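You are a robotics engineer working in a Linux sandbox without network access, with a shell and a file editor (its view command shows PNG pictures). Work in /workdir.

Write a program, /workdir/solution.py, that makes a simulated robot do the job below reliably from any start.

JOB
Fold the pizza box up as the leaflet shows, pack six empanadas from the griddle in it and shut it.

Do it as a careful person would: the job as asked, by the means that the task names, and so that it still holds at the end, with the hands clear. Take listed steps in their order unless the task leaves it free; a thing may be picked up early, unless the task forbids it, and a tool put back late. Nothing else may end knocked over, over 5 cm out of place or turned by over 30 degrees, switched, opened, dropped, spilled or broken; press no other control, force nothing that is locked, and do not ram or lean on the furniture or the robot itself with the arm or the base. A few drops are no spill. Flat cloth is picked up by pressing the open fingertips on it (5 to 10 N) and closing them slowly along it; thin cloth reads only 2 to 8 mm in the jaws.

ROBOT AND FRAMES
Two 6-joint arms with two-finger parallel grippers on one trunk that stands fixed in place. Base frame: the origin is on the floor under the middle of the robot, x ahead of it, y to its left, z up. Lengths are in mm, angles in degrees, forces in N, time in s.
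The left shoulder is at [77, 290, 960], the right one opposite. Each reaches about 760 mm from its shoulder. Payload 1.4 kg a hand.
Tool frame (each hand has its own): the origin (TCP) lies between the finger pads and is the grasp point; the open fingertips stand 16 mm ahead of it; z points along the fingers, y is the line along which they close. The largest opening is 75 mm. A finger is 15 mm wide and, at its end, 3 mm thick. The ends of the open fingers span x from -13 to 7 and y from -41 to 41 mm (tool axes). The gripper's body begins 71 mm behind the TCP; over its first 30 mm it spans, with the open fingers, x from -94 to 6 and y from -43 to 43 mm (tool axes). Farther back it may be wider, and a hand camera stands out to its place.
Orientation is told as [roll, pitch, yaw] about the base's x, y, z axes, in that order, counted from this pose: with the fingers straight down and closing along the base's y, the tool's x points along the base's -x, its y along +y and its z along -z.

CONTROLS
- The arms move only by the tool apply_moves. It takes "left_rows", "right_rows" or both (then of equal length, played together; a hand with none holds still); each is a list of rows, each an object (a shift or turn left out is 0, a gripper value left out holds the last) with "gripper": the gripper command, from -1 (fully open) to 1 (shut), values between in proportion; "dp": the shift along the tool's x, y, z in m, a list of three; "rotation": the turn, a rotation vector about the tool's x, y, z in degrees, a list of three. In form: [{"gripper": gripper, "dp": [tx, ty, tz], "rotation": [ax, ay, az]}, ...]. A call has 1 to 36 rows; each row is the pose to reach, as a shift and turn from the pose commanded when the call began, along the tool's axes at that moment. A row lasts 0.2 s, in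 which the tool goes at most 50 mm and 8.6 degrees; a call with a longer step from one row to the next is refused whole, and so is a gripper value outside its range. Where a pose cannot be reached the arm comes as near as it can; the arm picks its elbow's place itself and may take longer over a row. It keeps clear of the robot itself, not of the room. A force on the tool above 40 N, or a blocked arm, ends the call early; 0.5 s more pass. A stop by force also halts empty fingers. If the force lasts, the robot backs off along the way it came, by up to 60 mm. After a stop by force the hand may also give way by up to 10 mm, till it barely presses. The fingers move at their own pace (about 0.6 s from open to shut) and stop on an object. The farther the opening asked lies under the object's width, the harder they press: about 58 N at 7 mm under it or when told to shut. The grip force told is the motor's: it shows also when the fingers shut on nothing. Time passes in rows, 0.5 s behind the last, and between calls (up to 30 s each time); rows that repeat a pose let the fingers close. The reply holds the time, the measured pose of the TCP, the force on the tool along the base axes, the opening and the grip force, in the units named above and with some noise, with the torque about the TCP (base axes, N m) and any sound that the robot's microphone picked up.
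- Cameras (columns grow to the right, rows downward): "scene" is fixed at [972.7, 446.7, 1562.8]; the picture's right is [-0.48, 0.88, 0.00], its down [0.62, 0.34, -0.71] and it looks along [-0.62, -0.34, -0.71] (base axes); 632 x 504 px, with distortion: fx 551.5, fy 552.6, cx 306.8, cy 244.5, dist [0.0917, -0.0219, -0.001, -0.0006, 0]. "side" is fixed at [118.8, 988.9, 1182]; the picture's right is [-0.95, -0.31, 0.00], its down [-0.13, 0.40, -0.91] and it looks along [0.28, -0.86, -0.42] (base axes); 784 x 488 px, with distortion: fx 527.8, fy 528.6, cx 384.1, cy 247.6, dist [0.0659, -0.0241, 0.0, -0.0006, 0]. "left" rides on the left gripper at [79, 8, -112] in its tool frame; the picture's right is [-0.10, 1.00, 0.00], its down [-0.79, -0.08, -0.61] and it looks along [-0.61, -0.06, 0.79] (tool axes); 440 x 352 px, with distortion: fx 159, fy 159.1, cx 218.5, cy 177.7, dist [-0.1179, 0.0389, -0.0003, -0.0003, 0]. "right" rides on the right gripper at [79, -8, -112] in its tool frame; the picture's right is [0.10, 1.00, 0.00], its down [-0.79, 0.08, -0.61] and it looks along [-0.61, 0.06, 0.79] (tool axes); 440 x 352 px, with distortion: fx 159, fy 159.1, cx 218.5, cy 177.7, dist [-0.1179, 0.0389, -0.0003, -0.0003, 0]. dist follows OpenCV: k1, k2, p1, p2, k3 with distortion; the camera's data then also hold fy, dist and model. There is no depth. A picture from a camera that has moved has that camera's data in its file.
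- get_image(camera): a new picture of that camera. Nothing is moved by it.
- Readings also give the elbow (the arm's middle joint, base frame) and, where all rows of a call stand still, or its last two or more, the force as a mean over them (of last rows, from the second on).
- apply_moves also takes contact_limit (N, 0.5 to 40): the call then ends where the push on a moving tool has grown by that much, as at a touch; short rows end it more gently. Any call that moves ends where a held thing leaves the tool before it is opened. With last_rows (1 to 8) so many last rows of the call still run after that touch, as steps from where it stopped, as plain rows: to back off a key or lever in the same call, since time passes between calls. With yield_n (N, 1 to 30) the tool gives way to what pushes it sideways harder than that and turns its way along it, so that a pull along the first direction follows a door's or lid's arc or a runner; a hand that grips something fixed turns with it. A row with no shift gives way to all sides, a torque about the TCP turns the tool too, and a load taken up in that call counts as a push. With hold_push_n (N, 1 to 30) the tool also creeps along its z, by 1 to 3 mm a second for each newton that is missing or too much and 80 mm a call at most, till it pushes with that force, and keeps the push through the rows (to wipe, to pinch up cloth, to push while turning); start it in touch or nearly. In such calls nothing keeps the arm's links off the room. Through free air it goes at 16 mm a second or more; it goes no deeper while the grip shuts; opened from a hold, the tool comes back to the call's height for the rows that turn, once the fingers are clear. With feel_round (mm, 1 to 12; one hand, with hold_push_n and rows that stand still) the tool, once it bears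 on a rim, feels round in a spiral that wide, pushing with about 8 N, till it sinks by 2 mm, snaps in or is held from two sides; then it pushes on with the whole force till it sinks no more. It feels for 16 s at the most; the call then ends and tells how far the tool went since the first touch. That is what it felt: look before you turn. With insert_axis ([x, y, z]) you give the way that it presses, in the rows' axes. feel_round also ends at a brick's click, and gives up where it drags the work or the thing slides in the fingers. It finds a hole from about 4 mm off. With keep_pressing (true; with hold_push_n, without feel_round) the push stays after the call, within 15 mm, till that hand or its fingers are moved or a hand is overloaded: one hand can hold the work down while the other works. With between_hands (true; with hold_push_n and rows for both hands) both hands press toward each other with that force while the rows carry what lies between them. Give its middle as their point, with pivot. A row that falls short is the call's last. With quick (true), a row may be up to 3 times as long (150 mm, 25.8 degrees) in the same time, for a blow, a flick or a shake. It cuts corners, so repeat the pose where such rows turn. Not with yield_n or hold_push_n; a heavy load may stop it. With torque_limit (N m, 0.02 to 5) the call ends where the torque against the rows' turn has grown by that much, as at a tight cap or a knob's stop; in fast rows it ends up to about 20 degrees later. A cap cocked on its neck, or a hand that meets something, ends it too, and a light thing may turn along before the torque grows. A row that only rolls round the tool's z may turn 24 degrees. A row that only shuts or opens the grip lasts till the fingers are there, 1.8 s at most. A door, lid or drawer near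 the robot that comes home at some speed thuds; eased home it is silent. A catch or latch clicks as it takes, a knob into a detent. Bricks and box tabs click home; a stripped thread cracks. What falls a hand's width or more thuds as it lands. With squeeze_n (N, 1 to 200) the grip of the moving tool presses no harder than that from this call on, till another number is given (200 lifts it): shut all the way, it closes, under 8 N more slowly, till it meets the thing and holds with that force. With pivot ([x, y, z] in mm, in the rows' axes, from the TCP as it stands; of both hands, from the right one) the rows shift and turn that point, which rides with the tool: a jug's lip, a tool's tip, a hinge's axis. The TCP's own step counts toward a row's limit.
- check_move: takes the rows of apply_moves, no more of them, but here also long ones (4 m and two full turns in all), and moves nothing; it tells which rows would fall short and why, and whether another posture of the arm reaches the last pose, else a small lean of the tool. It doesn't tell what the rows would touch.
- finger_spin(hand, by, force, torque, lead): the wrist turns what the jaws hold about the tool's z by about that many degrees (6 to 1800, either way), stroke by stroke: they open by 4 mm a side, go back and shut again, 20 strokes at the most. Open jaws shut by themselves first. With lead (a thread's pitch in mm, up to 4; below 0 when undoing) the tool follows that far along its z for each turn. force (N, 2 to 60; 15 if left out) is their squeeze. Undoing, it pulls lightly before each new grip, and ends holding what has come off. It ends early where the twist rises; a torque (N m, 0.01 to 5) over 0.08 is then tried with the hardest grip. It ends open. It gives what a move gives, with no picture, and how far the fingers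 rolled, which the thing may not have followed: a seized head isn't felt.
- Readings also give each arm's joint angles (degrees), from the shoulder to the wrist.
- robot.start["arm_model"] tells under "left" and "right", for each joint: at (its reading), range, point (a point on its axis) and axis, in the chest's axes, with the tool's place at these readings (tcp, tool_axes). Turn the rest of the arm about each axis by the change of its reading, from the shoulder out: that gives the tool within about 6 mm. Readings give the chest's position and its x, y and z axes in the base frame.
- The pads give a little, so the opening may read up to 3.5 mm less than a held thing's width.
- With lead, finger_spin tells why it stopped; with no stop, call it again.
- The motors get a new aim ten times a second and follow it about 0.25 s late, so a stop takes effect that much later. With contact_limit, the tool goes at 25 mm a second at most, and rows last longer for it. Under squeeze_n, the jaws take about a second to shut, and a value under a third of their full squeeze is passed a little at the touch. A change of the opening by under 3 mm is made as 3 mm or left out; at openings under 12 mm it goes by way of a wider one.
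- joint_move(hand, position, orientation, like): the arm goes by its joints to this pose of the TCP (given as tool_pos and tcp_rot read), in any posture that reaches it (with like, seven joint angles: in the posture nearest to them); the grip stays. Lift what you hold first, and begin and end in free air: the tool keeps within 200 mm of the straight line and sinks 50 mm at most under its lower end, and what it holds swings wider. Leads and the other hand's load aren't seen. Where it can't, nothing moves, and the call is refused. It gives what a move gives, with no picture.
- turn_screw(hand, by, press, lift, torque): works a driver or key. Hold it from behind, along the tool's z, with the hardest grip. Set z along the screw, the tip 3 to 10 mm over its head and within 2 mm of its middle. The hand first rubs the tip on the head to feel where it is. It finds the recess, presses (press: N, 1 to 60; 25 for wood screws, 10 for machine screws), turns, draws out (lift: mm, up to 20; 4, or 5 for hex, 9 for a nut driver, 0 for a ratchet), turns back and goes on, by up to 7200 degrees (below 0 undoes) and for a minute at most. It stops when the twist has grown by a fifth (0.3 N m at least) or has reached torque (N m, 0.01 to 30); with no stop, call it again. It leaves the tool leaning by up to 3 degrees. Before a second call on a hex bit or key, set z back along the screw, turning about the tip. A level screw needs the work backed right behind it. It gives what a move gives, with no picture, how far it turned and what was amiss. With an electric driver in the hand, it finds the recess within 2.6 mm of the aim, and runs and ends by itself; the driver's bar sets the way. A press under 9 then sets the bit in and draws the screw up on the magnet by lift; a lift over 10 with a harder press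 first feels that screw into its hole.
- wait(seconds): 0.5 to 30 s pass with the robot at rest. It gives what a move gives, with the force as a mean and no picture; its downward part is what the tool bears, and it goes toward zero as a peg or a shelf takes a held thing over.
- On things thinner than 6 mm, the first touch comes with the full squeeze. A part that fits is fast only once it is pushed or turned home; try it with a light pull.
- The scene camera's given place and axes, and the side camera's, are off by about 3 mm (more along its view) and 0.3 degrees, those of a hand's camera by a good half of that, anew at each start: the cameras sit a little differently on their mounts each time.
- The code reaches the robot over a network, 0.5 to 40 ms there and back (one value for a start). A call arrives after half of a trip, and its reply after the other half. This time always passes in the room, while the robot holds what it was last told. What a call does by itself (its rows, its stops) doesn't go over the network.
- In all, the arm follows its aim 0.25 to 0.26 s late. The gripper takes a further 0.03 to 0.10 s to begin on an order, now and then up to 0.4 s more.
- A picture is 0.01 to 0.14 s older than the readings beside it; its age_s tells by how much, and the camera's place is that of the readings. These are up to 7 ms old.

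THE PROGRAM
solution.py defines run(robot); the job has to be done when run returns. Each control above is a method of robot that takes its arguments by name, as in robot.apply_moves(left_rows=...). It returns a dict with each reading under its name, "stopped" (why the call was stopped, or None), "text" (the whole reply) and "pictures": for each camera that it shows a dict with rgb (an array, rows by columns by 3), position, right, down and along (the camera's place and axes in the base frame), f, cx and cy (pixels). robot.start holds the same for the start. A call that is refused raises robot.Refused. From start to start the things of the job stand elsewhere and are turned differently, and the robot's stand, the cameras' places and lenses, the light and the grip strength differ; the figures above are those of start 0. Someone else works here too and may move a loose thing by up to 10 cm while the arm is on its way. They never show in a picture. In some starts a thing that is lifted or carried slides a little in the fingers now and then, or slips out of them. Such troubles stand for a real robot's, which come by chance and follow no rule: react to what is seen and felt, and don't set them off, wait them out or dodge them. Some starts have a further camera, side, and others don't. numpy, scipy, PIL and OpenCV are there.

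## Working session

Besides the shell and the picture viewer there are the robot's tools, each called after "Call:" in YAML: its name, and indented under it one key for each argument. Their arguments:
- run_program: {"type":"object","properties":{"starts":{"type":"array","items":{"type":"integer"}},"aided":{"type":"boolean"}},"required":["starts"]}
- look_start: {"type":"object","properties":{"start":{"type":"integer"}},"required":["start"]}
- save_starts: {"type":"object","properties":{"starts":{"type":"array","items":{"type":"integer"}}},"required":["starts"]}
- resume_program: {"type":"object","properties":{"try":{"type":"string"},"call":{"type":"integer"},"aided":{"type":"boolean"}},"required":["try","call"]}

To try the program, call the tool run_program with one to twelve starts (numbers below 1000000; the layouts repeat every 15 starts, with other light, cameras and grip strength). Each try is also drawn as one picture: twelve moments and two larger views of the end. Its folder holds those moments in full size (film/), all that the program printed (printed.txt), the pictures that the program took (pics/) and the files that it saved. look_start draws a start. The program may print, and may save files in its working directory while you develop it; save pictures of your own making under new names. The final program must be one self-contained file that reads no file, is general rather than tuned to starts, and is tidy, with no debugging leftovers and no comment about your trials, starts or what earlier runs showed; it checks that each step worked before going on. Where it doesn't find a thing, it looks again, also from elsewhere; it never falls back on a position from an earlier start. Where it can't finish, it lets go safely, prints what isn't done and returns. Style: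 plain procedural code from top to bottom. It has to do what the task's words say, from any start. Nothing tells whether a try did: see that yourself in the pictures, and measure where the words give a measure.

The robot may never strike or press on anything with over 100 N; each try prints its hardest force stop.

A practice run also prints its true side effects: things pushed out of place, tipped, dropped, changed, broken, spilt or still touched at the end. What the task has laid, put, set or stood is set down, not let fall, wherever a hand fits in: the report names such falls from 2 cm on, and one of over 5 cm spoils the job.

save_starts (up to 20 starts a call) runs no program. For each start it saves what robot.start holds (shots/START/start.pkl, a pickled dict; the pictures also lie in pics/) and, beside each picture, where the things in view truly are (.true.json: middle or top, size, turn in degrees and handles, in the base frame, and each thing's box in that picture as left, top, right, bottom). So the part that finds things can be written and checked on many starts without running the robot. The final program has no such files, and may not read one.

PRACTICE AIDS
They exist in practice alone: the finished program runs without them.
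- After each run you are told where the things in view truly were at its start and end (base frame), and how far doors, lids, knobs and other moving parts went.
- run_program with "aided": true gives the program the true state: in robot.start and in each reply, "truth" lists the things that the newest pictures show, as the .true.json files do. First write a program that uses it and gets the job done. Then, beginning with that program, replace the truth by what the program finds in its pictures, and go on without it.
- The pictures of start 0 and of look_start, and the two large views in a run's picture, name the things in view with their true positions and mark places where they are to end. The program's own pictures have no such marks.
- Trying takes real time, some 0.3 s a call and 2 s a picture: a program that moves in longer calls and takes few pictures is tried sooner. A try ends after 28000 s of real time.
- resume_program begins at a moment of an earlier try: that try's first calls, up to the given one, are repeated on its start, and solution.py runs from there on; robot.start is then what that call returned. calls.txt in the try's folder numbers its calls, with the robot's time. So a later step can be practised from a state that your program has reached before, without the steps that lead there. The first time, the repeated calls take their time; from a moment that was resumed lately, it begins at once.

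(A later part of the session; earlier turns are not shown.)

Call:
run_program:
  starts: [4,64,8,11,75,77,80,84]
  aided: true

```text
start 4: the program ran to its end; ended at 1550 s after 847 calls; force stops 0; side effects: wj box on the floor; wj empanada4 on the floor; picture: runs/129_start4/film.png
truly, at the start (base frame, mm): pizza box middle [331.0, 161.0, 741.0], turned 59.0 degrees; empanada middle [583.0, -19.0, 757.0], turned 69.0 degrees; pizza box inside top [330.0, 162.0, 743.0], turned 59.0 degrees; empanada middle [551.0, -117.0, 757.0], turned 76.0 degrees; empanada middle [625.0, -141.0, 757.0], turned 67.0 degrees; empanada middle [657.0, -44.0, 757.0], turned 78.0 degrees; empanada middle [689.0, 54.0, 757.0], turned 70.0 degrees; empanada middle [615.0, 78.0, 757.0], turned 77.0 degrees; pizza box left side middle [265.0, 52.0, 741.0], turned to 0.0 degrees (shut 90.0, open 0.0); pizza box back wall middle [223.0, 227.0, 741.0], turned to -0.0 degrees (shut 90.0, open 0.0); pizza box front wall middle [440.0, 95.0, 741.0], turned to -0.0 degrees (shut 90.0, open 0.0); pizza box left back ear middle [157.0, 119.0, 741.0], turned to 0.0 degrees (shut 90.0, open 0.0); pizza box right side middle [398.0, 269.0, 741.0], turned to 0.0 degrees (shut 90.0, open 0.0); pizza box left front ear middle [374.0, -14.0, 741.0], turned to -0.0 degrees (shut 90.0, open 0.0); pizza box wall top middle [465.0, 79.0, 741.0], turned to -0.0 degrees (shut 90.0, open 0.0); pizza box inner wall middle [489.0, 65.0, 741.0], turned to -0.0 degrees (shut 90.0, open 0.0)
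truly, at the end (base frame, mm): pizza box middle [290.0, -219.0, 1.0], turned -19.0 degrees; empanada middle [216.0, -269.0, 16.0], turned -20.0 degrees; empanada middle [239.0, -230.0, 16.0], turned -24.0 degrees; empanada middle [251.0, -161.0, 16.0], turned -41.0 degrees; empanada middle [30.0, -315.0, 13.0], turned -1.0 degrees; empanada middle [313.0, -218.0, 15.0], turned 24.0 degrees; kitchen scale tare button middle [515.0, -565.0, 839.0], slid to -0.0 (shut 0.0, open 2.0); pizza box leaflet middle [573.0, 489.0, 873.0], turned -45.0 degrees; kitchen scale middle [615.0, -587.0, 829.0], turned -135.0 degrees; sponge middle [742.0, -375.0, 836.0], turned 45.0 degrees; griddle middle [625.0, -32.0, 745.0], turned -17.0 degrees
truly, parts that move: pizza box left side turns from 90 (shut) to 0 (open) degrees: 0 at the start, 0 to 135.8 on the way, 89.1 at the end; pizza box back wall turns from 90 (shut) to 0 (open) degrees: -0 at the start, -29.6 to 90.6 on the way, 54 at the end; pizza box front wall turns from 90 (shut) to 0 (open) degrees: -0 at the start, -0 to 90.6 on the way, 89.4 at the end; pizza box left back ear turns from 90 (shut) to 0 (open) degrees: 0 at the start, -2.6 to 163.7 on the way, 93.5 at the end; pizza box right side turns from 90 (shut) to 0 (open) degrees: 0 at the start, 0 to 136.4 on the way, 89.2 at the end; pizza box left front ear turns from 90 (shut) to 0 (open) degrees: -0 at the start, -2.6 to 154.6 on the way, 89.6 at the end; pizza box wall top turns from 90 (shut) to 0 (open) degrees: -0 at the start, -0 to 90 on the way, 89.6 at the end; pizza box inner wall turns from 90 (shut) to 0 (open) degrees: -0 at the start, -0 to 116 on the way, 89.6 at the end
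FAILED the box was lost from sight

start 64: the program ran to its end; ended at 1301 s after 714 calls; force stops 0; side effects: none; picture: runs/129_start64/film.png
truly, at the start (base frame, mm): pizza box middle [331.0, 161.0, 741.0], turned 59.0 degrees; empanada middle [583.0, -19.0, 757.0], turned 69.0 degrees; pizza box inside top [330.0, 162.0, 743.0], turned 59.0 degrees; empanada middle [551.0, -117.0, 757.0], turned 76.0 degrees; empanada middle [625.0, -141.0, 757.0], turned 67.0 degrees; empanada middle [657.0, -44.0, 757.0], turned 78.0 degrees; empanada middle [689.0, 54.0, 757.0], turned 70.0 degrees; empanada middle [615.0, 78.0, 757.0], turned 77.0 degrees; pizza box left side middle [265.0, 52.0, 741.0], turned to 0.0 degrees (shut 90.0, open 0.0); pizza box back wall middle [223.0, 227.0, 741.0], turned to -0.0 degrees (shut 90.0, open 0.0); pizza box front wall middle [440.0, 95.0, 741.0], turned to -0.0 degrees (shut 90.0, open 0.0); pizza box left back ear middle [157.0, 119.0, 741.0], turned to 0.0 degrees (shut 90.0, open 0.0); pizza box left front ear middle [374.0, -14.0, 741.0], turned to -0.0 degrees (shut 90.0, open 0.0); pizza box right side middle [398.0, 269.0, 741.0], turned to 0.0 degrees (shut 90.0, open 0.0); pizza box wall top middle [465.0, 79.0, 741.0], turned to -0.0 degrees (shut 90.0, open 0.0); pizza box inner wall middle [489.0, 65.0, 741.0], turned to -0.0 degrees (shut 90.0, open 0.0)
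truly, at the end (base frame, mm): pizza box middle [383.0, 61.0, 741.0], turned 5.0 degrees; empanada middle [339.0, 7.0, 756.0], turned 12.0 degrees; pizza box inside top [382.0, 63.0, 743.0], turned 5.0 degrees; empanada middle [337.0, 56.0, 756.0], turned 8.0 degrees; empanada middle [332.0, 108.0, 756.0], turned 8.0 degrees; empanada middle [427.0, 16.0, 756.0], turned 11.0 degrees; empanada middle [420.0, 64.0, 756.0], turned 10.0 degrees; empanada middle [419.0, 116.0, 756.0], turned 8.0 degrees; pizza box leaflet middle [579.0, 494.0, 873.0], turned -45.0 degrees; pizza box left back ear middle [301.0, 152.0, 767.0], turned to 89.9 degrees (shut 90.0, open 0.0); pizza box back wall middle [373.0, 163.0, 767.0], turned to 88.5 degrees (shut 90.0, open 0.0); pizza box right back ear middle [447.0, 166.0, 767.0], turned to 89.5 degrees (shut 90.0, open 0.0); kitchen scale middle [615.0, -587.0, 829.0], turned -135.0 degrees; pizza box lid middle [382.0, 67.0, 789.0], turned to 93.5 degrees (shut 90.0, open 0.0); pizza box left lid wing middle [286.0, 56.0, 769.0], turned to 92.0 degrees (shut 90.0, open 0.0)
truly, parts that move: pizza box left side turns from 90 (shut) to 0 (open) degrees: 0 at the start, 0 to 137.6 on the way, 89.5 at the end; pizza box back wall turns from 90 (shut) to 0 (open) degrees: -0 at the start, -27.8 to 90.6 on the way, 88.5 at the end; pizza box front wall turns from 90 (shut) to 0 (open) degrees: -0 at the start, -0 to 90.5 on the way, 89.4 at the end; pizza box left back ear turns from 90 (shut) to 0 (open) degrees: 0 at the start, -4.7 to 164.4 on the way, 89.9 at the end; pizza box left front ear turns from 90 (shut) to 0 (open) degrees: -0 at the start, -4.6 to 155.5 on the way, 89.6 at the end; pizza box right side turns from 90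 (shut) to 0 (open) degrees: 0 at the start, 0 to 136.2 on the way, 89.5 at the end; pizza box wall top turns from 90 (shut) to 0 (open) degrees: -0 at the start, -0 to 90.1 on the way, 90 at the end; pizza box inner wall turns from 90 (shut) to 0 (open) degrees: -0 at the start, -0 to 114.5 on the way, 89.2 at the end

start 8: the program ran to its end; ended at 1135 s after 637 calls; force stops 0; side effects: none; picture: runs/129_start8/film.png
truly, at the start (base frame, mm): pizza box middle [334.0, 128.0, 741.0], turned 19.0 degrees; empanada middle [449.0, -220.0, 757.0], turned 8.0 degrees; pizza box inside top [334.0, 129.0, 743.0], turned 19.0 degrees; empanada middle [550.0, -139.0, 757.0], turned 7.0 degrees; empanada middle [552.0, -217.0, 757.0], turned 0.0 degrees; empanada middle [344.0, -145.0, 757.0], turned 6.0 degrees; empanada middle [447.0, -142.0, 757.0], turned -1.0 degrees; empanada middle [346.0, -223.0, 757.0], turned -3.0 degrees; pizza box front wall middle [375.0, 7.0, 741.0], turned to -0.0 degrees (shut 90.0, open 0.0); pizza box left side middle [214.0, 87.0, 741.0], turned to 0.0 degrees (shut 90.0, open 0.0); pizza box wall top middle [384.0, -20.0, 741.0], turned to -0.0 degrees (shut 90.0, open 0.0); pizza box left front ear middle [255.0, -34.0, 741.0], turned to -0.0 degrees (shut 90.0, open 0.0); pizza box inner wall middle [393.0, -47.0, 741.0], turned to 0.0 degrees (shut 90.0, open 0.0); pizza box right side middle [455.0, 168.0, 741.0], turned to 0.0 degrees (shut 90.0, open 0.0); pizza box right front ear middle [495.0, 48.0, 741.0], turned to -0.0 degrees (shut 90.0, open 0.0); pizza box back wall middle [293.0, 248.0, 741.0], turned to -0.0 degrees (shut 90.0, open 0.0)
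truly, at the end (base frame, mm): pizza box middle [388.0, 56.0, 741.0], turned 3.0 degrees; empanada middle [347.0, 2.0, 756.0], turned 4.0 degrees; pizza box inside top [388.0, 57.0, 743.0], turned 3.0 degrees; empanada middle [346.0, 49.0, 756.0], turned 7.0 degrees; empanada middle [341.0, 103.0, 756.0], turned 6.0 degrees; empanada middle [435.0, 8.0, 756.0], turned 6.0 degrees; empanada middle [432.0, 56.0, 756.0], turned 6.0 degrees; empanada middle [430.0, 110.0, 756.0], turned 6.0 degrees; sponge middle [210.0, -540.0, 836.0], turned 0.0 degrees; pastry ball middle [280.0, -670.0, 836.0], turned 41.0 degrees; pastry ball middle [210.0, -670.0, 836.0], turned 83.0 degrees; pestle middle [90.0, -750.0, 890.0], turned 0.0 degrees; kitchen scale middle [-30.0, -600.0, 829.0], turned 180.0 degrees; pizza box left back ear middle [309.0, 149.0, 767.0], turned to 89.6 degrees (shut 90.0, open 0.0); pizza box back wall middle [382.0, 157.0, 767.0], turned to 89.9 degrees (shut 90.0, open 0.0); griddle middle [448.0, -182.0, 745.0], turned -88.0 degrees
truly, parts that move: pizza box front wall turns from 90 (shut) to 0 (open) degrees: -0 at the start, -0 to 90.5 on the way, 89.4 at the end; pizza box left side turns from 90 (shut) to 0 (open) degrees: 0 at the start, 0 to 137.1 on the way, 89.4 at the end; pizza box wall top turns from 90 (shut) to 0 (open) degrees: -0 at the start, -0 to 91 on the way, 90.9 at the end; pizza box left front ear turns from 90 (shut) to 0 (open) degrees: -0 at the start, -3.9 to 152.4 on the way, 89.6 at the end; pizza box inner wall turns from 90 (shut) to 0 (open) degrees: 0 at the start, 0 to 115 on the way, 88.3 at the end; pizza box right side turns from 90 (shut) to 0 (open) degrees: 0 at the start, 0 to 136.3 on the way, 89.9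 at the end; pizza box right front ear turns from 90 (shut) to 0 (open) degrees: -0 at the start, -2.7 to 151.3 on the way, 89.6 at the end; pizza box back wall turns from 90 (shut) to 0 (open) degrees: -0 at the start, -2.9 to 90.6 on the way, 89.9 at the end

start 11: the program ran to its end; ended at 1140 s after 632 calls; force stops 0; side effects: none; picture: runs/129_start11/film.png
truly, at the start (base frame, mm): pizza box middle [351.0, 110.0, 741.0], turned 27.0 degrees; empanada middle [409.0, -199.0, 757.0], turned 169.0 degrees; pizza box inside top [351.0, 112.0, 743.0], turned 27.0 degrees; empanada middle [507.0, -228.0, 757.0], turned 158.0 degrees; empanada middle [288.0, -244.0, 757.0], turned 168.0 degrees; empanada middle [386.0, -273.0, 757.0], turned 160.0 degrees; empanada middle [310.0, -169.0, 757.0], turned 161.0 degrees; empanada middle [485.0, -303.0, 757.0], turned 167.0 degrees; griddle middle [398.0, -234.0, 745.0], turned 73.0 degrees; pizza box left side middle [238.0, 52.0, 741.0], turned to 0.0 degrees (shut 90.0, open 0.0); pizza box left front ear middle [297.0, -62.0, 741.0], turned to -0.0 degrees (shut 90.0, open 0.0); pizza box left back ear middle [180.0, 164.0, 741.0], turned to 0.0 degrees (shut 90.0, open 0.0); pizza box front wall middle [410.0, -3.0, 741.0], turned to -0.0 degrees (shut 90.0, open 0.0); pizza box inner wall middle [436.0, -54.0, 741.0], turned to 0.0 degrees (shut 90.0, open 0.0); pizza box wall top middle [423.0, -29.0, 741.0], turned to -0.0 degrees (shut 90.0, open 0.0); pizza box back wall middle [293.0, 223.0, 741.0], turned to -0.0 degrees (shut 90.0, open 0.0)
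truly, at the end (base frame, mm): pizza box middle [387.0, 51.0, 741.0], turned 3.0 degrees; empanada middle [348.0, -4.0, 756.0], turned -176.0 degrees; pizza box inside top [387.0, 52.0, 743.0], turned 3.0 degrees; empanada middle [344.0, 46.0, 756.0], turned -176.0 degrees; empanada middle [342.0, 99.0, 756.0], turned -177.0 degrees; empanada middle [434.0, 5.0, 756.0], turned -177.0 degrees; empanada middle [434.0, 52.0, 756.0], turned -177.0 degrees; empanada middle [431.0, 104.0, 756.0], turned -180.0 degrees; sponge middle [210.0, -590.0, 836.0], turned 0.0 degrees; pastry ball middle [280.0, -720.0, 836.0], turned 41.0 degrees; pastry ball middle [210.0, -720.0, 836.0], turned 83.0 degrees; griddle middle [398.0, -234.0, 745.0], turned 73.0 degrees; pizza box left back ear middle [308.0, 144.0, 767.0], turned to 90.1 degrees (shut 90.0, open 0.0); pizza box back wall middle [381.0, 153.0, 767.0], turned to 88.0 degrees (shut 90.0, open 0.0); kitchen scale middle [-30.0, -650.0, 829.0], turned 180.0 degrees; kitchen scale tare button middle [-85.0, -564.0, 839.0], slid to -0.0 (shut 0.0, open 2.0)
truly, parts that move: pizza box left side turns from 90 (shut) to 0 (open) degrees: 0 at the start, 0 to 136.6 on the way, 89.6 at the end; pizza box left front ear turns from 90 (shut) to 0 (open) degrees: -0 at the start, -3.2 to 153.6 on the way, 89.6 at the end; pizza box left back ear turns from 90 (shut) to 0 (open) degrees: 0 at the start, -3.3 to 172 on the way, 90.1 at the end; pizza box front wall turns from 90 (shut) to 0 (open) degrees: -0 at the start, -0.1 to 90.5 on the way, 89.5 at the end; pizza box inner wall turns from 90 (shut) to 0 (open) degrees: 0 at the start, 0 to 114.8 on the way, 95.9 at the end; pizza box wall top turns from 90 (shut) to 0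 (open) degrees: -0 at the start, -0 to 83.3 on the way, 83.2 at the end; pizza box back wall turns from 90 (shut) to 0 (open) degrees: -0 at the start, -2.9 to 90.7 on the way, 88 at the end; pizza box right side turns from 90 (shut) to 0 (open) degrees: 0 at the start, 0 to 136 on the way, 89.6 at the end

start 75: the program ran to its end; ended at 1212 s after 690 calls; force stops 1, the hardest at 40 N; side effects: none; picture: runs/129_start75/film.png
truly, at the start (base frame, mm): pizza box middle [303.0, 180.0, 741.0], turned -2.0 degrees; empanada middle [557.0, -196.0, 757.0], turned -5.0 degrees; pizza box inside top [303.0, 182.0, 743.0], turned -2.0 degrees; empanada middle [454.0, -190.0, 757.0], turned 3.0 degrees; empanada middle [352.0, -185.0, 757.0], turned -8.0 degrees; empanada middle [356.0, -107.0, 757.0], turned 1.0 degrees; empanada middle [459.0, -112.0, 757.0], turned -6.0 degrees; empanada middle [562.0, -118.0, 757.0], turned 2.0 degrees; pizza box front wall middle [299.0, 53.0, 741.0], turned to -0.0 degrees (shut 90.0, open 0.0); pizza box wall top middle [298.0, 24.0, 741.0], turned to -0.0 degrees (shut 90.0, open 0.0); griddle middle [457.0, -153.0, 745.0], turned -93.0 degrees; pizza box right side middle [430.0, 176.0, 741.0], turned to 0.0 degrees (shut 90.0, open 0.0); pizza box inner wall middle [297.0, -5.0, 741.0], turned to 0.0 degrees (shut 90.0, open 0.0); pizza box right front ear middle [426.0, 49.0, 741.0], turned to -0.0 degrees (shut 90.0, open 0.0); pizza box left side middle [176.0, 184.0, 741.0], turned to 0.0 degrees (shut 90.0, open 0.0); pizza box left front ear middle [172.0, 56.0, 741.0], turned to -0.0 degrees (shut 90.0, open 0.0)
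truly, at the end (base frame, mm): pizza box middle [389.0, 57.0, 741.0], turned 3.0 degrees; empanada middle [347.0, 3.0, 756.0], turned 6.0 degrees; pizza box inside top [389.0, 58.0, 743.0], turned 3.0 degrees; empanada middle [345.0, 53.0, 756.0], turned 4.0 degrees; empanada middle [340.0, 105.0, 756.0], turned 6.0 degrees; empanada middle [437.0, 11.0, 756.0], turned 4.0 degrees; empanada middle [432.0, 61.0, 756.0], turned 5.0 degrees; empanada middle [426.0, 113.0, 756.0], turned 5.0 degrees; sponge middle [210.0, -540.0, 836.0], turned 0.0 degrees; pastry ball middle [280.0, -670.0, 836.0], turned 41.0 degrees; pastry ball middle [210.0, -670.0, 836.0], turned 83.0 degrees; pestle middle [90.0, -750.0, 890.0], turned 0.0 degrees; kitchen scale middle [-30.0, -600.0, 829.0], turned 180.0 degrees; pizza box left back ear middle [310.0, 151.0, 767.0], turned to 89.5 degrees (shut 90.0, open 0.0); pizza box back wall middle [383.0, 159.0, 767.0], turned to 88.6 degrees (shut 90.0, open 0.0); pizza box right back ear middle [457.0, 159.0, 767.0], turned to 90.1 degrees (shut 90.0, open 0.0)
truly, parts that move: pizza box front wall turns from 90 (shut) to 0 (open) degrees: -0 at the start, -0 to 90.6 on the way, 89.5 at the end; pizza box wall top turns from 90 (shut) to 0 (open) degrees: -0 at the start, -0 to 80.7 on the way, 80.5 at the end; pizza box right side turns from 90 (shut) to 0 (open) degrees: 0 at the start, 0 to 136 on the way, 89.6 at the end; pizza box inner wall turns from 90 (shut) to 0 (open) degrees: 0 at the start, 0 to 122.9 on the way, 98.6 at the end; pizza box right front ear turns from 90 (shut) to 0 (open) degrees: -0 at the start, -2.2 to 152.9 on the way, 89.6 at the end; pizza box left side turns from 90 (shut) to 0 (open) degrees: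 0 at the start, 0 to 134.3 on the way, 89.5 at the end; pizza box left front ear turns from 90 (shut) to 0 (open) degrees: -0 at the start, -0.1 to 152.9 on the way, 89.6 at the end; pizza box back wall turns from 90 (shut) to 0 (open) degrees: -0 at the start, -3 to 90.7 on the way, 88.6 at the end

start 77: the program ran to its end; ended at 1112 s after 614 calls; force stops 0; side effects: none; picture: runs/129_start77/film.png
truly, at the start (base frame, mm): pizza box middle [396.0, 88.0, 741.0], turned 26.0 degrees; empanada middle [447.0, -205.0, 757.0], turned 10.0 degrees; pizza box inside top [395.0, 90.0, 743.0], turned 26.0 degrees; empanada middle [454.0, -283.0, 757.0], turned 3.0 degrees; empanada middle [242.0, -224.0, 757.0], turned 9.0 degrees; empanada middle [345.0, -214.0, 757.0], turned 2.0 degrees; empanada middle [351.0, -292.0, 757.0], turned 11.0 degrees; empanada middle [249.0, -301.0, 757.0], turned 0.0 degrees; pizza box left side middle [282.0, 31.0, 741.0], turned to 0.0 degrees (shut 90.0, open 0.0); griddle middle [348.0, -255.0, 745.0], turned -85.0 degrees; pizza box left front ear middle [339.0, -83.0, 741.0], turned to -0.0 degrees (shut 90.0, open 0.0); pizza box left back ear middle [226.0, 145.0, 741.0], turned to 0.0 degrees (shut 90.0, open 0.0); pizza box front wall middle [453.0, -26.0, 741.0], turned to -0.0 degrees (shut 90.0, open 0.0); pizza box back wall middle [339.0, 202.0, 741.0], turned to -0.0 degrees (shut 90.0, open 0.0); pizza box wall top middle [465.0, -52.0, 741.0], turned to -0.0 degrees (shut 90.0, open 0.0); pizza box inner wall middle [478.0, -77.0, 741.0], turned to 0.0 degrees (shut 90.0, open 0.0)
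truly, at the end (base frame, mm): pizza box middle [391.0, 53.0, 741.0], turned 3.0 degrees; empanada middle [349.0, 0.0, 756.0], turned 6.0 degrees; pizza box inside top [391.0, 55.0, 743.0], turned 3.0 degrees; empanada middle [351.0, 51.0, 756.0], turned 7.0 degrees; empanada middle [344.0, 104.0, 756.0], turned 7.0 degrees; empanada middle [437.0, 6.0, 756.0], turned 6.0 degrees; empanada middle [433.0, 55.0, 756.0], turned 7.0 degrees; empanada middle [434.0, 109.0, 756.0], turned 2.0 degrees; sponge middle [210.0, -640.0, 836.0], turned 0.0 degrees; griddle middle [348.0, -255.0, 745.0], turned -85.0 degrees; pastry ball middle [280.0, -770.0, 836.0], turned 41.0 degrees; pastry ball middle [210.0, -770.0, 836.0], turned 83.0 degrees; pizza box left back ear middle [312.0, 147.0, 767.0], turned to 90.2 degrees (shut 90.0, open 0.0); pizza box back wall middle [385.0, 155.0, 767.0], turned to 88.4 degrees (shut 90.0, open 0.0); pizza box right back ear middle [458.0, 156.0, 767.0], turned to 89.5 degrees (shut 90.0, open 0.0); kitchen scale middle [-30.0, -700.0, 829.0], turned 180.0 degrees
truly, parts that move: pizza box left side turns from 90 (shut) to 0 (open) degrees: 0 at the start, 0 to 135.9 on the way, 89.5 at the end; pizza box left front ear turns from 90 (shut) to 0 (open) degrees: -0 at the start, -2.1 to 154.1 on the way, 89.6 at the end; pizza box left back ear turns from 90 (shut) to 0 (open) degrees: 0 at the start, -2.2 to 165.8 on the way, 90.2 at the end; pizza box front wall turns from 90 (shut) to 0 (open) degrees: -0 at the start, -0 to 90.6 on the way, 89.5 at the end; pizza box back wall turns from 90 (shut) to 0 (open) degrees: -0 at the start, -2.9 to 90.6 on the way, 88.4 at the end; pizza box wall top turns from 90 (shut) to 0 (open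) degrees: -0 at the start, -0 to 83.3 on the way, 83.2 at the end; pizza box inner wall turns from 90 (shut) to 0 (open) degrees: 0 at the start, 0 to 114.5 on the way, 95.9 at the end; pizza box right side turns from 90 (shut) to 0 (open) degrees: 0 at the start, 0 to 135.5 on the way, 89.5 at the end

start 80: the program ran to its end; ended at 1116 s after 625 calls; force stops 0; side effects: none; picture: runs/129_start80/film.png
truly, at the start (base frame, mm): pizza box middle [398.0, 165.0, 741.0], turned -4.0 degrees; empanada middle [352.0, -120.0, 757.0], turned 154.0 degrees; pizza box inside top [398.0, 167.0, 743.0], turned -4.0 degrees; empanada middle [507.0, -276.0, 757.0], turned 160.0 degrees; empanada middle [446.0, -163.0, 757.0], turned 162.0 degrees; empanada middle [539.0, -205.0, 757.0], turned 151.0 degrees; empanada middle [413.0, -234.0, 757.0], turned 153.0 degrees; empanada middle [320.0, -191.0, 757.0], turned 161.0 degrees; sponge middle [210.0, -540.0, 836.0], turned 0.0 degrees; pastry ball middle [280.0, -670.0, 836.0], turned 41.0 degrees; pastry ball middle [210.0, -670.0, 836.0], turned 83.0 degrees; pizza box left front ear middle [261.0, 48.0, 741.0], turned to -0.0 degrees (shut 90.0, open 0.0); pestle middle [90.0, -750.0, 890.0], turned 0.0 degrees; pizza box left side middle [271.0, 175.0, 741.0], turned to 0.0 degrees (shut 90.0, open 0.0); pizza box front wall middle [388.0, 38.0, 741.0], turned to -0.0 degrees (shut 90.0, open 0.0); pizza box wall top middle [385.0, 9.0, 741.0], turned to -0.0 degrees (shut 90.0, open 0.0)
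truly, at the end (base frame, mm): pizza box middle [384.0, 56.0, 741.0], turned 4.0 degrees; empanada middle [347.0, 1.0, 756.0], turned -176.0 degrees; pizza box inside top [384.0, 58.0, 743.0], turned 4.0 degrees; empanada middle [340.0, 53.0, 756.0], turned -178.0 degrees; empanada middle [336.0, 105.0, 756.0], turned -179.0 degrees; empanada middle [437.0, 6.0, 756.0], turned -175.0 degrees; empanada middle [431.0, 56.0, 756.0], turned -177.0 degrees; empanada middle [428.0, 109.0, 756.0], turned -180.0 degrees; sponge middle [210.0, -540.0, 836.0], turned 0.0 degrees; pastry ball middle [280.0, -670.0, 836.0], turned 41.0 degrees; pastry ball middle [210.0, -670.0, 836.0], turned 83.0 degrees; kitchen scale middle [-30.0, -600.0, 829.0], turned 180.0 degrees; pizza box left back ear middle [305.0, 149.0, 767.0], turned to 89.6 degrees (shut 90.0, open 0.0); pizza box back wall middle [378.0, 157.0, 767.0], turned to 89.8 degrees (shut 90.0, open 0.0); griddle middle [432.0, -196.0, 745.0], turned 65.0 degrees; pizza box right back ear middle [451.0, 159.0, 767.0], turned to 90.0 degrees (shut 90.0, open 0.0)
truly, parts that move: pizza box left front ear turns from 90 (shut) to 0 (open) degrees: -0 at the start, -5.1 to 152.8 on the way, 89.6 at the end; pizza box left side turns from 90 (shut) to 0 (open) degrees: 0 at the start, 0 to 138 on the way, 89.4 at the end; pizza box front wall turns from 90 (shut) to 0 (open) degrees: -0 at the start, -0.3 to 90.6 on the way, 89.5 at the end; pizza box wall top turns from 90 (shut) to 0 (open) degrees: -0 at the start, -0 to 84.7 on the way, 84.6 at the end; pizza box inner wall turns from 90 (shut) to 0 (open) degrees: -0 at the start, -0 to 116 on the way, 94.6 at the end; pizza box right side turns from 90 (shut)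 to 0 (open) degrees: 0 at the start, 0 to 136.4 on the way, 89.6 at the end; pizza box back wall turns from 90 (shut) to 0 (open) degrees: -0 at the start, -2.9 to 90.6 on the way, 89.8 at the end; pizza box right back ear turns from 90 (shut) to 0 (open) degrees: 0 at the start, -3 to 167.8 on the way, 90 at the end

start 84: the program ran to its end; ended at 1115 s after 625 calls; force stops 0; side effects: none; picture: runs/129_start84/film.png
truly, at the start (base frame, mm): pizza box middle [411.0, 106.0, 741.0], turned -20.0 degrees; empanada middle [531.0, -257.0, 757.0], turned 174.0 degrees; pizza box inside top [412.0, 108.0, 743.0], turned -20.0 degrees; empanada middle [634.0, -263.0, 757.0], turned -179.0 degrees; empanada middle [428.0, -252.0, 757.0], turned -178.0 degrees; empanada middle [432.0, -174.0, 757.0], turned 175.0 degrees; empanada middle [535.0, -180.0, 757.0], turned -177.0 degrees; empanada middle [638.0, -185.0, 757.0], turned 172.0 degrees; pizza box left front ear middle [248.0, 31.0, 741.0], turned to -0.0 degrees (shut 90.0, open 0.0); pizza box left side middle [292.0, 151.0, 741.0], turned to 0.0 degrees (shut 90.0, open 0.0); pizza box front wall middle [367.0, -13.0, 741.0], turned to -0.0 degrees (shut 90.0, open 0.0); pizza box wall top middle [357.0, -40.0, 741.0], turned to -0.0 degrees (shut 90.0, open 0.0); pizza box inner wall middle [347.0, -67.0, 741.0], turned to 0.0 degrees (shut 90.0, open 0.0); pizza box left back ear middle [336.0, 269.0, 741.0], turned to 0.0 degrees (shut 90.0, open 0.0); pizza box right front ear middle [486.0, -57.0, 741.0], turned to -0.0 degrees (shut 90.0, open 0.0); griddle middle [533.0, -217.0, 745.0], turned 87.0 degrees
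truly, at the end (base frame, mm): pizza box middle [390.0, 52.0, 741.0], turned 4.0 degrees; empanada middle [349.0, -1.0, 756.0], turned -174.0 degrees; pizza box inside top [390.0, 54.0, 743.0], turned 4.0 degrees; empanada middle [348.0, 48.0, 756.0], turned -174.0 degrees; empanada middle [346.0, 101.0, 756.0], turned -176.0 degrees; empanada middle [443.0, 6.0, 756.0], turned -175.0 degrees; empanada middle [436.0, 57.0, 756.0], turned -175.0 degrees; empanada middle [434.0, 109.0, 756.0], turned -176.0 degrees; sponge middle [310.0, -590.0, 836.0], turned 0.0 degrees; pastry ball middle [310.0, -720.0, 836.0], turned 83.0 degrees; kitchen scale tare button middle [15.0, -564.0, 839.0], slid to -0.0 (shut 0.0, open 2.0); kitchen scale middle [70.0, -650.0, 829.0], turned 180.0 degrees; pastry ball middle [380.0, -720.0, 836.0], turned 41.0 degrees; pestle middle [190.0, -800.0, 890.0], turned 0.0 degrees; pizza box left back ear middle [310.0, 145.0, 767.0], turned to 89.5 degrees (shut 90.0, open 0.0); pizza box back wall middle [383.0, 154.0, 767.0], turned to 87.9 degrees (shut 90.0, open 0.0)
truly, parts that move: pizza box left front ear turns from 90 (shut) to 0 (open) degrees: -0 at the start, -4.3 to 153.6 on the way, 89.6 at the end; pizza box left side turns from 90 (shut) to 0 (open) degrees: 0 at the start, 0 to 137.3 on the way, 89.6 at the end; pizza box front wall turns from 90 (shut) to 0 (open) degrees: -0 at the start, -0 to 90.6 on the way, 89.4 at the end; pizza box wall top turns from 90 (shut) to 0 (open) degrees: -0 at the start, -0 to 90.8 on the way, 90.7 at the end; pizza box inner wall turns from 90 (shut) to 0 (open) degrees: 0 at the start, 0 to 112.2 on the way, 88.5 at the end; pizza box left back ear turns from 90 (shut) to 0 (open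) degrees: 0 at the start, -4.3 to 166.3 on the way, 89.5 at the end; pizza box right front ear turns from 90 (shut) to 0 (open) degrees: -0 at the start, -3 to 153.1 on the way, 89.6 at the end; kitchen scale tare button slides from 0 (shut) to 2 (open) mm: -0 at the start, -0 to -0 on the way, -0 at the end
```

```bash
cd /workdir && cp main.py dev/good_129.py && cp -r src dev/src_129 && cat sm lg | head -40; grep -n "MARK\|!!" runs/129_start4/log.txt | cut -c1-160
```

```text
#!/bin/bash
# sm RUN [pattern] [width]: summary lines of all starts of a run number range
for d in $(ls -d /workdir/runs/$1*/); do echo "#### $(basename $d)"; grep -E "${2:-^(>>|==|!!|MARK)}" $d/log.txt | cut -c1-${3:-170} | tail -${4:-200}; done
#!/bin/bash
# lg RUNDIR FROM TO [width]: detailed log between two patterns
awk "/$2/{f=1} /${3:-XXXX}/{f=0} f" /workdir/runs/$1/log.txt | grep -v '^\.' | grep -v 'take_aim\|back_off:' | sed 's/^\([0-9]*\) [a-z_]*\//\1 /; s/stopped in row \([0-9]*\).*hand):/row\1/; s/the held thing left the tool.*/LEFT/; s/the force on the tool passed.*/40N/' | cut -c1-${4:-140}
6:MARK find_blank 0
35:MARK survey 27
198:MARK fold_sides 138
233:MARK to_work_place 166
328:MARK fold_ears 227
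413:MARK fold_front 292
644:MARK fold_lid_flaps 448
846:MARK pack 652
928:!! shut_lid the lid does not stay shut
996:!! shut_lid the lid does not stay shut
1064:!! shut_lid the lid does not stay shut
1115:!! look the box was lost from sight
1116:!! shut_lid the box was lost from sight
1117:!!!! the box was lost from sight
```

View /workdir/runs/129_start4/film.png

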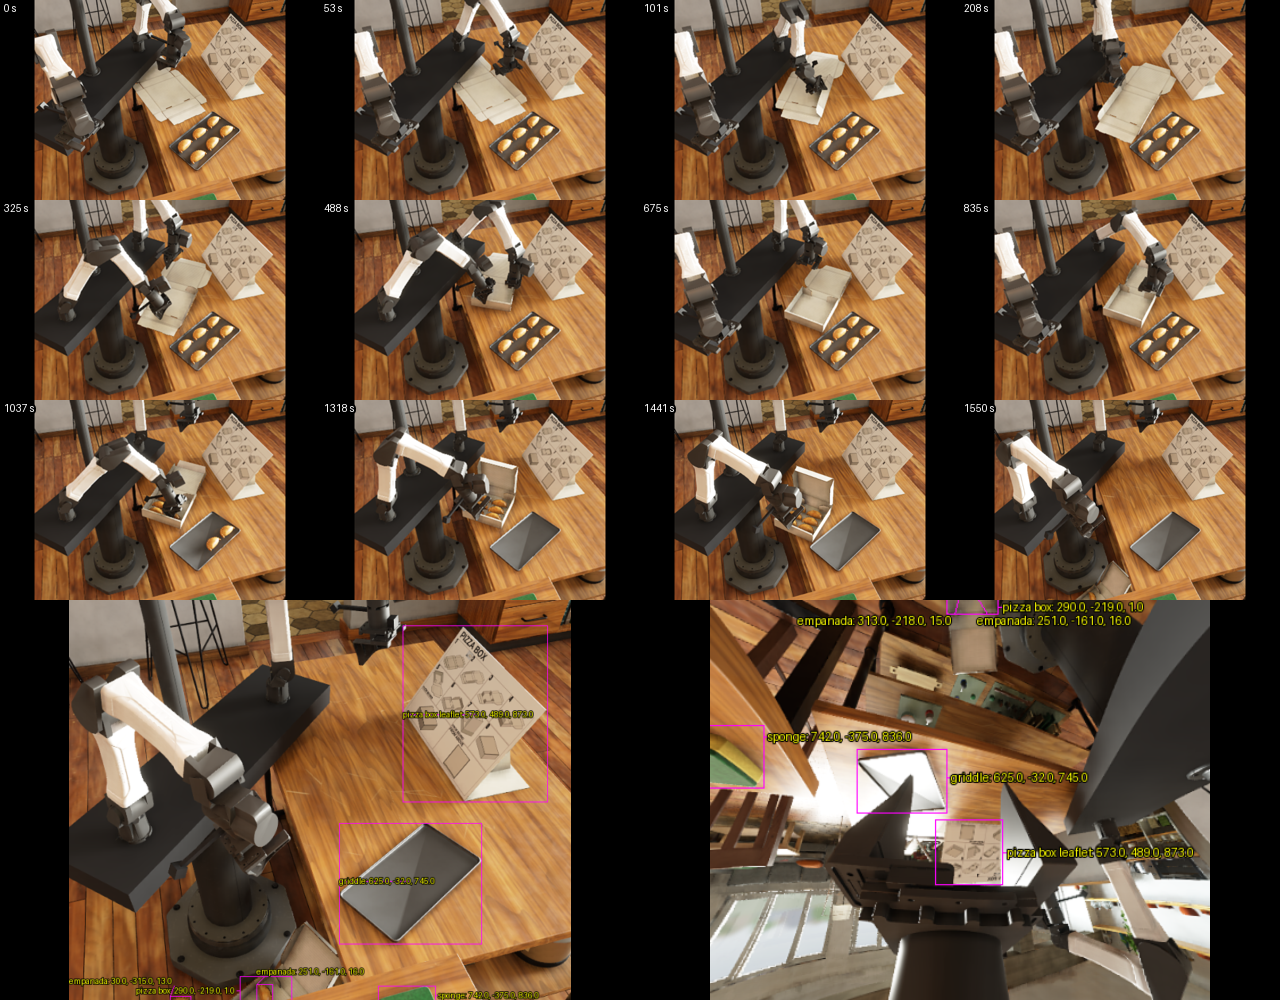

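```bash
cd /workdir && ./lg 129_start4 "MARK pack" "does not stay shut" 200 | head -90
```

```text
MARK pack 652
== shut_lid 
656 stop_front:1672 r[-3,-106,25] F[6,1,-1] w0/39 
>> look t1182/1434 box 383,60,5 err [-1.  2. -0.] WT 87(90) 
663 nudge_back_ears:1665 l[-62,131,82] F[1,-1,3] w0/8 LBE=94
664 nudge_back_ears:1665 l[57,129,81] F[0,1,2] w0/8 box=(384,59,742,5,0) RBE=96
== lift_lid 
>> look t1199/1462 box 384,61,5 err [0. 2. 0.] LBE 90(94) WT 87(90) 
668 lift_lid:1689 l[9,354,16] F[4,4,-2] w2/28 LF=54
669 lift_lid:1692 l[8,120,254] F[4,-9,3] w2/28 box=(384,58,743,5,1) LID=13 LF=47
670 lift_lid:1693 box=(384,58,742,5,1) LID=12
671 lift_lid:1694 l[16,299,164] F[0,4,-4] w2/29 box=(384,58,745,5,2) LID=1 LF=54
672 lift_lid:1696 l[9,301,264][9,348,247] F[6,5,5] w50/0 box=(385,59,741,5,0)
== swing_lid 
674 swing_lid:1714 l[21,333,40] F[-1,-4,1] w0/42 LID=-1
675 swing_lid:1715 l[6,47,182] F[4,-7,2] w0/42 box=(384,59,741,5,0) LID=24
676 swing_lid:1717 l[4,23,123] F[1,1,-1] w0/42 LID=50
677 swing_lid:1718 r[-4,-223,132][-3,-153,158] F[7,-1,5] w75/0 BW=91
678 swing_lid:1719 l[4,38,96] F[-1,0,-5] w0/42 LID=58
>> look t1249/1552 box 382,61,5 err [-2.  2. -0.] LBE 90(94) WT 87(90) LW 100(92) 
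== tuck 
688 tuck:1747 r[0,-109,119][0,-34,118] F[-4,-4,-2] w75/0 LID=65 LF=55
689 tuck:1749 l[2,103,41] F[-1,-1,-1] w0/42 box=(385,57,741,5,0) LF=57
690 fold_flap_in:1738 r[-2,-106,96][-2,-32,111] F[-3,-1,-1] w75/0 LID=69 LF=70
691 fold_flap_in:1738 r[-3,-91,90][-3,-17,102] F[4,7,-1] w75/0 BW=88 LID=72 LF=92
692 fold_flap_in:1738 r[-2,-87,83][-2,-13,95] F[1,6,-4] w75/0 BW=86 LBE=89 RBE=89 LID=76 LF=96
693 fold_flap_in:1738 r[-2,-82,79][-3,-8,91] F[1,4,-2] w75/0 box=(385,58,741,5,0) LID=78 LF=106
694 fold_flap_in:1738 r[-2,-81,68][-2,-7,84] F[-3,1,-3] w75/0 LID=81 LF=111
695 fold_flap_in:1738 r[-2,-81,62][-2,-8,80] F[-4,-1,-4] w75/0 LID=82
696 fold_flap_in:1738 r[-1,-83,65][-1,-10,78] F[8,8,-4] w75/0 BW=87 LID=83 LF=112
697 tuck:1757 r[0,-107,117][0,-32,117] F[4,4,4] w75/0 box=(386,58,741,5,0) BW=89 LBE=90 RBE=90 LID=67 LF=64
698 fold_flap_in:1738 r[-4,-101,95][-4,-27,110] F[-1,-1,0] w75/0 LID=72 LF=74
699 fold_flap_in:1738 r[-4,-89,90][-4,-15,102] F[2,5,-1] w75/0 BW=88 LID=73 LF=94
700 fold_flap_in:1738 r[-4,-83,79][-4,-9,91] F[3,5,-1] w75/0 BW=86 LBE=89 RBE=89 LID=78 LF=105
701 fold_flap_in:1738 r[-3,-82,68][-3,-9,84] F[1,3,-2] w75/0 LID=81 LF=109
702 fold_flap_in:1738 r[-3,-82,62][-3,-9,79] F[1,3,-3] w75/0 BW=87 LID=83
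703 fold_flap_in:1738 r[-1,-84,66][-2,-10,78] F[5,7,-5] w75/0 LF=110
704 tuck:1757 r[-1,-107,118][-1,-32,118] F[0,0,1] w75/0 BW=88 LBE=90 RBE=90 LID=67 LF=64
705 fold_flap_in:1738 r[-3,-101,96][-3,-27,111] F[-1,0,-1] w75/0 LID=70 LF=77
706 fold_flap_in:1738 r[-3,-83,89][-4,-10,101] F[4,6,-1] w75/0 BW=86 LID=73 LF=101
707 fold_flap_in:1738 r[-3,-78,81][-4,-4,94] F[4,6,-2] w75/0 LBE=89 RBE=89 LID=76 LF=111
708 fold_flap_in:1738 r[-3,-76,71][-3,-3,87] F[-3,0,-5] w75/0 LID=79 LF=115
709 fold_flap_in:1738 r[-2,-77,64][-2,-4,81] F[-4,0,-6] w75/1 box=(386,59,741,5,0) LID=81 LF=116
710 fold_flap_in:1738 r[-1,-79,68][-1,-5,82] F[8,11,-7] w75/0 box=(387,59,741,5,0) LID=80 LF=117
711 tuck:1757 r[-2,-107,117][-2,-32,118] F[7,6,4] w75/0 box=(387,58,741,6,0) BW=90 LBE=90 RBE=90 LID=65 LF=68
712 tuck:1758 l[-1,179,148] F[-3,2,0] w0/41 RW=89 LID=66 LW=90
713 tuck:1760 r[-2,-108,217][-2,-33,218] F[7,6,5] w75/0 BW=51 LBE=89 RBE=89 LID=49
715 shut_lid:1792 
```

```bash
cd /workdir && for s in 64 8 11 75 77 80 84; do echo "## $s"; ./lg 129_start$s "== tuck" "XXXX" 200 | grep "fold_flap_in\|tuck:" | head -14 | cut -c1-120| sed 's/fold_flap_in:1738//; s/w75\/[0-9]//'; done | awk 'NR<=200' | head -100
```

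```text
## 64
692 tuck:1747 r[-2,-110,116][-2,-34,116] F[7,5,3]  LID=66
693 tuck:1749 l[0,103,40] F[2,-4,0] w0/42 box=(381,61,741,5,0)
694  r[-3,-107,94][-3,-34,109] F[0,1,0]  LID=70 LF=69
695  r[-4,-90,89][-4,-16,101] F[6,7,0]  BW=87 LID=73 LF=92
696  r[-4,-86,84][-4,-12,97] F[5,8,-3]  box=(381,62,741,5,0) BW=86 LBE=89 RBE=89 LID=76 LF=96
697  r[-4,-81,81][-4,-7,94] F[4,7,-3]  LID=77 LF=104
698  r[-3,-81,68][-3,-8,84] F[3,5,-3]  box=(381,63,741,5,0) LID=80 LF=107
699  r[-2,-82,62][-2,-9,79] F[3,5,-4]  box=(382,63,741,5,0) BW=87 LID=83
700  r[0,-85,61][-1,-11,74] F[11,10,-2]  LID=85
701 tuck:1753 r[-2,-128,60][-2,-53,62] F[-3,-2,0]  box=(383,61,741,5,0) BW=89 LBE=90 RBE=90 LID=89 LF=91
702 tuck:1754 r[-8,-148,52][-8,-73,51] F[0,0,-7]  LF=87
703 tuck:1755 
704 tuck:1758 l[0,177,145] F[-1,3,4] w0/42 LS=90 LID=93 LW=92
705 tuck:1760 r[-11,-149,146][-12,-73,146] F[5,3,4]  BW=88 LID=94 LF=86
## 8
615 tuck:1747 r[-2,-108,119][-2,-33,118] F[0,-2,-1]  LID=65
616 tuck:1749 l[0,104,41] F[3,-4,-1] w0/46 box=(387,56,741,3,0)
617  r[-3,-104,96][-3,-31,110] F[-6,-5,-2]  LID=69 LF=71
618  r[-4,-91,91][-4,-17,103] F[5,7,-1]  BW=90 LF=93
619  r[-4,-86,83][-4,-13,96] F[4,7,-3]  BW=86 RBE=89 LBE=89 LID=76 LF=94
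620  r[-3,-81,79][-4,-7,92] F[3,5,-2]  LID=77 LF=105
621  r[-3,-82,70][-3,-9,86] F[1,3,-4]  box=(387,57,741,3,0) LID=80
622  r[-3,-83,64][-3,-10,81] F[-2,0,-6]  LID=82
623  r[-1,-86,60][-1,-12,72] F[11,10,-3]  box=(388,57,741,3,0) BW=87 LID=86 LF=104
624 tuck:1753 r[-5,-130,60][-4,-55,62] F[0,-1,0]  box=(388,56,741,3,0) BW=90 RBE=90 LBE=90 LID=88 LF=92
625 tuck:1754 r[-9,-149,53][-9,-74,51] F[-1,-2,-8]  LF=89
626 tuck:1755 
627 tuck:1758 l[-3,180,145] F[10,0,6] w0/45 LID=92 LF=88
628 tuck:1760 r[-11,-149,148][-11,-74,148] F[1,0,1]  
## 11
611 tuck:1747 r[-2,-108,118][-2,-33,117] F[-6,-7,-2]  LID=66
612 tuck:1749 l[0,104,41] F[2,-2,-1] w0/38 box=(386,54,741,3,0)
613  r[-4,-105,95][-3,-31,109] F[-4,-4,-1]  LID=70 LF=70
614  r[-4,-91,90][-4,-17,103] F[2,6,-1]  BW=89 LID=71 LF=90
615  r[-3,-86,82][-4,-12,94] F[2,6,-3]  LBE=90 BW=86 RBE=90 LID=77 LF=95
616  r[-3,-86,70][-3,-12,85] F[1,3,-4]  box=(386,55,741,3,0) LBE=89 RBE=89 LID=81 LF=97
617  r[-3,-87,61][-2,-14,77] F[-3,0,-5]  box=(387,55,741,3,0) BW=87 LID=84
618  r[-1,-89,58][-1,-15,69] F[5,7,-2]  LID=88 LF=92
619 tuck:1753 r[-4,-128,59][-4,-53,62] F[-2,-3,0]  box=(387,51,741,3,0) LBE=90 BW=88 RBE=90 LID=91 LF=89
620 tuck:1754 r[-9,-146,52][-9,-71,51] F[0,-2,-7]  LF=86
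621 tuck:1755 
622 tuck:1758 l[-3,180,147] F[4,1,3] w0/38 LS=90 LID=94 LW=92
623 tuck:1760 r[-11,-145,147][-11,-70,147] F[2,1,3]  
## 75
668 tuck:1747 r[-1,-108,119][-1,-33,118] F[-4,-5,-2]  LID=66
669 tuck:1749 l[0,104,40] F[1,-2,-1] w0/44 box=(388,57,741,3,0) LID=65
670  r[-3,-105,96][-3,-31,111] F[-2,-2,-1]  LID=70 LF=71
671  r[-3,-92,89][-3,-18,102] F[3,7,-1]  BW=89 LID=71 LF=92
672  r[-3,-86,84][-3,-12,96] F[1,5,-4]  BW=86 RBE=90 LBE=89 LID=77 LF=97
673  r[-2,-86,70][-2,-12,85] F[-2,2,-5]  box=(389,58,741,3,0) RBE=89 LID=81 LF=100
674  r[-2,-84,68][-2,-11,84] F[0,4,-4]  LID=82 LF=103
675  r[-1,-85,62][-1,-11,79] F[-1,2,-5]  BW=87 LID=84
676  r[0,-87,60][-1,-13,71] F[5,6,-4]  LID=87 LF=102
677 tuck:1753 r[-6,-131,57][-6,-56,59] F[-1,-2,1]  box=(389,57,741,3,0) BW=90 RBE=90 LBE=92 LF=91
678 tuck:1754 r[-8,-145,53][-9,-70,52] F[-4,-5,-8]  WT=80 IW=99 LBE=91 LF=88
679 tuck:1755 
680 tuck:1758 l[-3,181,147] F[3,0,2] w0/45 LS=90 LID=92 LW=92
681 tuck:1760 r[-11,-146,148][-11,-71,148] F[5,5,4]  BW=89 LBE=90 LID=93 LF=87
## 77
593 tuck:1747 r[-1,-107,119][-1,-33,118] F[1,-1,0]  LID=65
594 tuck:1749 l[2,104,41] F[0,-2,-1] w0/42 box=(390,56,741,3,0)
595  r[-3,-105,96][-3,-31,111] F[-2,-1,-1]  LID=70 LF=70
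596  r[-3,-90,89][-4,-16,101] F[4,5,-1]  BW=88 LID=72 LF=94
597  r[-3,-84,84][-4,-10,97] F[4,7,-3]  LBE=90 BW=86 RBE=90 LID=76 LF=100
598  r[-3,-86,69][-3,-12,84] F[2,4,-4]  box=(391,56,741,3,0) LBE=89 RBE=89 LID=81
599  r[-3,-87,60][-3,-14,77] F[3,5,-4]  BW=87 LID=84 LF=99
600  r[-1,-89,58][-1,-15,68] F[-2,0,-4]  box=(391,57,741,3,0) LID=88 LF=94
601 tuck:1753 r[-4,-131,59][-4,-56,60] F[3,1,1]  box=(391,53,741,3,0) LBE=90 BW=88 RBE=90 LF=89
602 tuck:1754 r[-8,-146,52][-8,-71,51] F[0,-2,-7]  LBE=91 BW=89 LF=87
603 tuck:1755 
604 tuck:1758 l[-1,179,148] F[2,1,2] w0/41 LID=93
605 tuck:1760 r[-8,-146,145][-8,-71,145] F[1,1,3]  BW=88 LID=94 LF=86
## 80
603 tuck:1747 r[-2,-108,118][-2,-34,117] F[-2,-3,-1]  LID=66
604 tuck:1749 l[0,105,40] F[2,-3,-1] w0/39 box=(383,56,741,3,0) LID=65
605  r[-4,-105,96][-3,-32,111] F[-1,-1,-1]  LID=69 LF=70
606  r[-4,-90,89][-4,-16,102] F[4,6,-1]  BW=88 LID=71 LF=92
607  r[-4,-86,84][-4,-13,97] F[2,6,-4]  BW=86 RBE=90 LBE=90 LID=76 LF=94
608  r[-4,-81,80][-4,-8,93] F[4,6,-3]  LBE=89 LID=77 LF=104
609  r[-3,-82,69][-3,-8,85] F[1,3,-4]  box=(384,56,741,3,0) RBE=89 LID=80 LF=105
610  r[-2,-83,63][-3,-10,81] F[2,4,-5]  box=(384,57,741,4,0) LID=82
611  r[0,-86,60][-1,-12,72] F[6,7,-3]  BW=87 LID=86 LF=104
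612 tuck:1753 r[-3,-129,60][-2,-54,62] F[-2,-2,0]  box=(384,56,741,4,0) BW=90 RBE=90 LBE=90 LID=88 LF=92
613 tuck:1754 r[-8,-147,52][-8,-72,50] F[1,-1,-7]  LF=89
614 tuck:1755 
615 tuck:1758 l[-4,181,147] F[5,0,3] w0/39 LID=92 LW=94 LF=88
616 tuck:1760 r[-9,-147,147][-9,-72,147] F[-2,-1,1]  
## 84
602 tuck:1747 r[-1,-109,118][-1,-34,118] F[0,-1,0]  LID=65
603 tuck:1749 l[0,103,41] F[4,-2,-1] w0/42 box=(389,55,741,3,0)
604  r[-3,-105,96][-3,-32,110] F[-1,-1,-1]  LID=70 LF=70
605  r[-3,-91,91][-3,-17,103] F[6,8,-1]  BW=89 LF=91
606  r[-3,-86,83][-3,-12,95] F[3,7,-3]  LBE=89 BW=86 RBE=90 LID=76 LF=96
607  r[-3,-87,69][-2,-14,84] F[1,5,-4]  RBE=89 LID=81
608  r[-3,-87,68][-2,-13,84] F[1,6,-4]  box=(389,56,741,3,0)
609  r[-2,-80,67][-3,-7,84] F[2,6,-3]  LID=82 LF=110
610  r[-2,-81,60][-2,-8,78] F[2,3,-3]  box=(389,56,741,4,0) BW=87 LID=84
611  r[-2,-82,63][-2,-9,77] F[9,9,-3]  LID=83
612 tuck:1753 r[-5,-131,61][-4,-56,62] F[1,0,0]  box=(390,52,741,4,0) LBE=90 BW=90 RBE=90 LF=91
```

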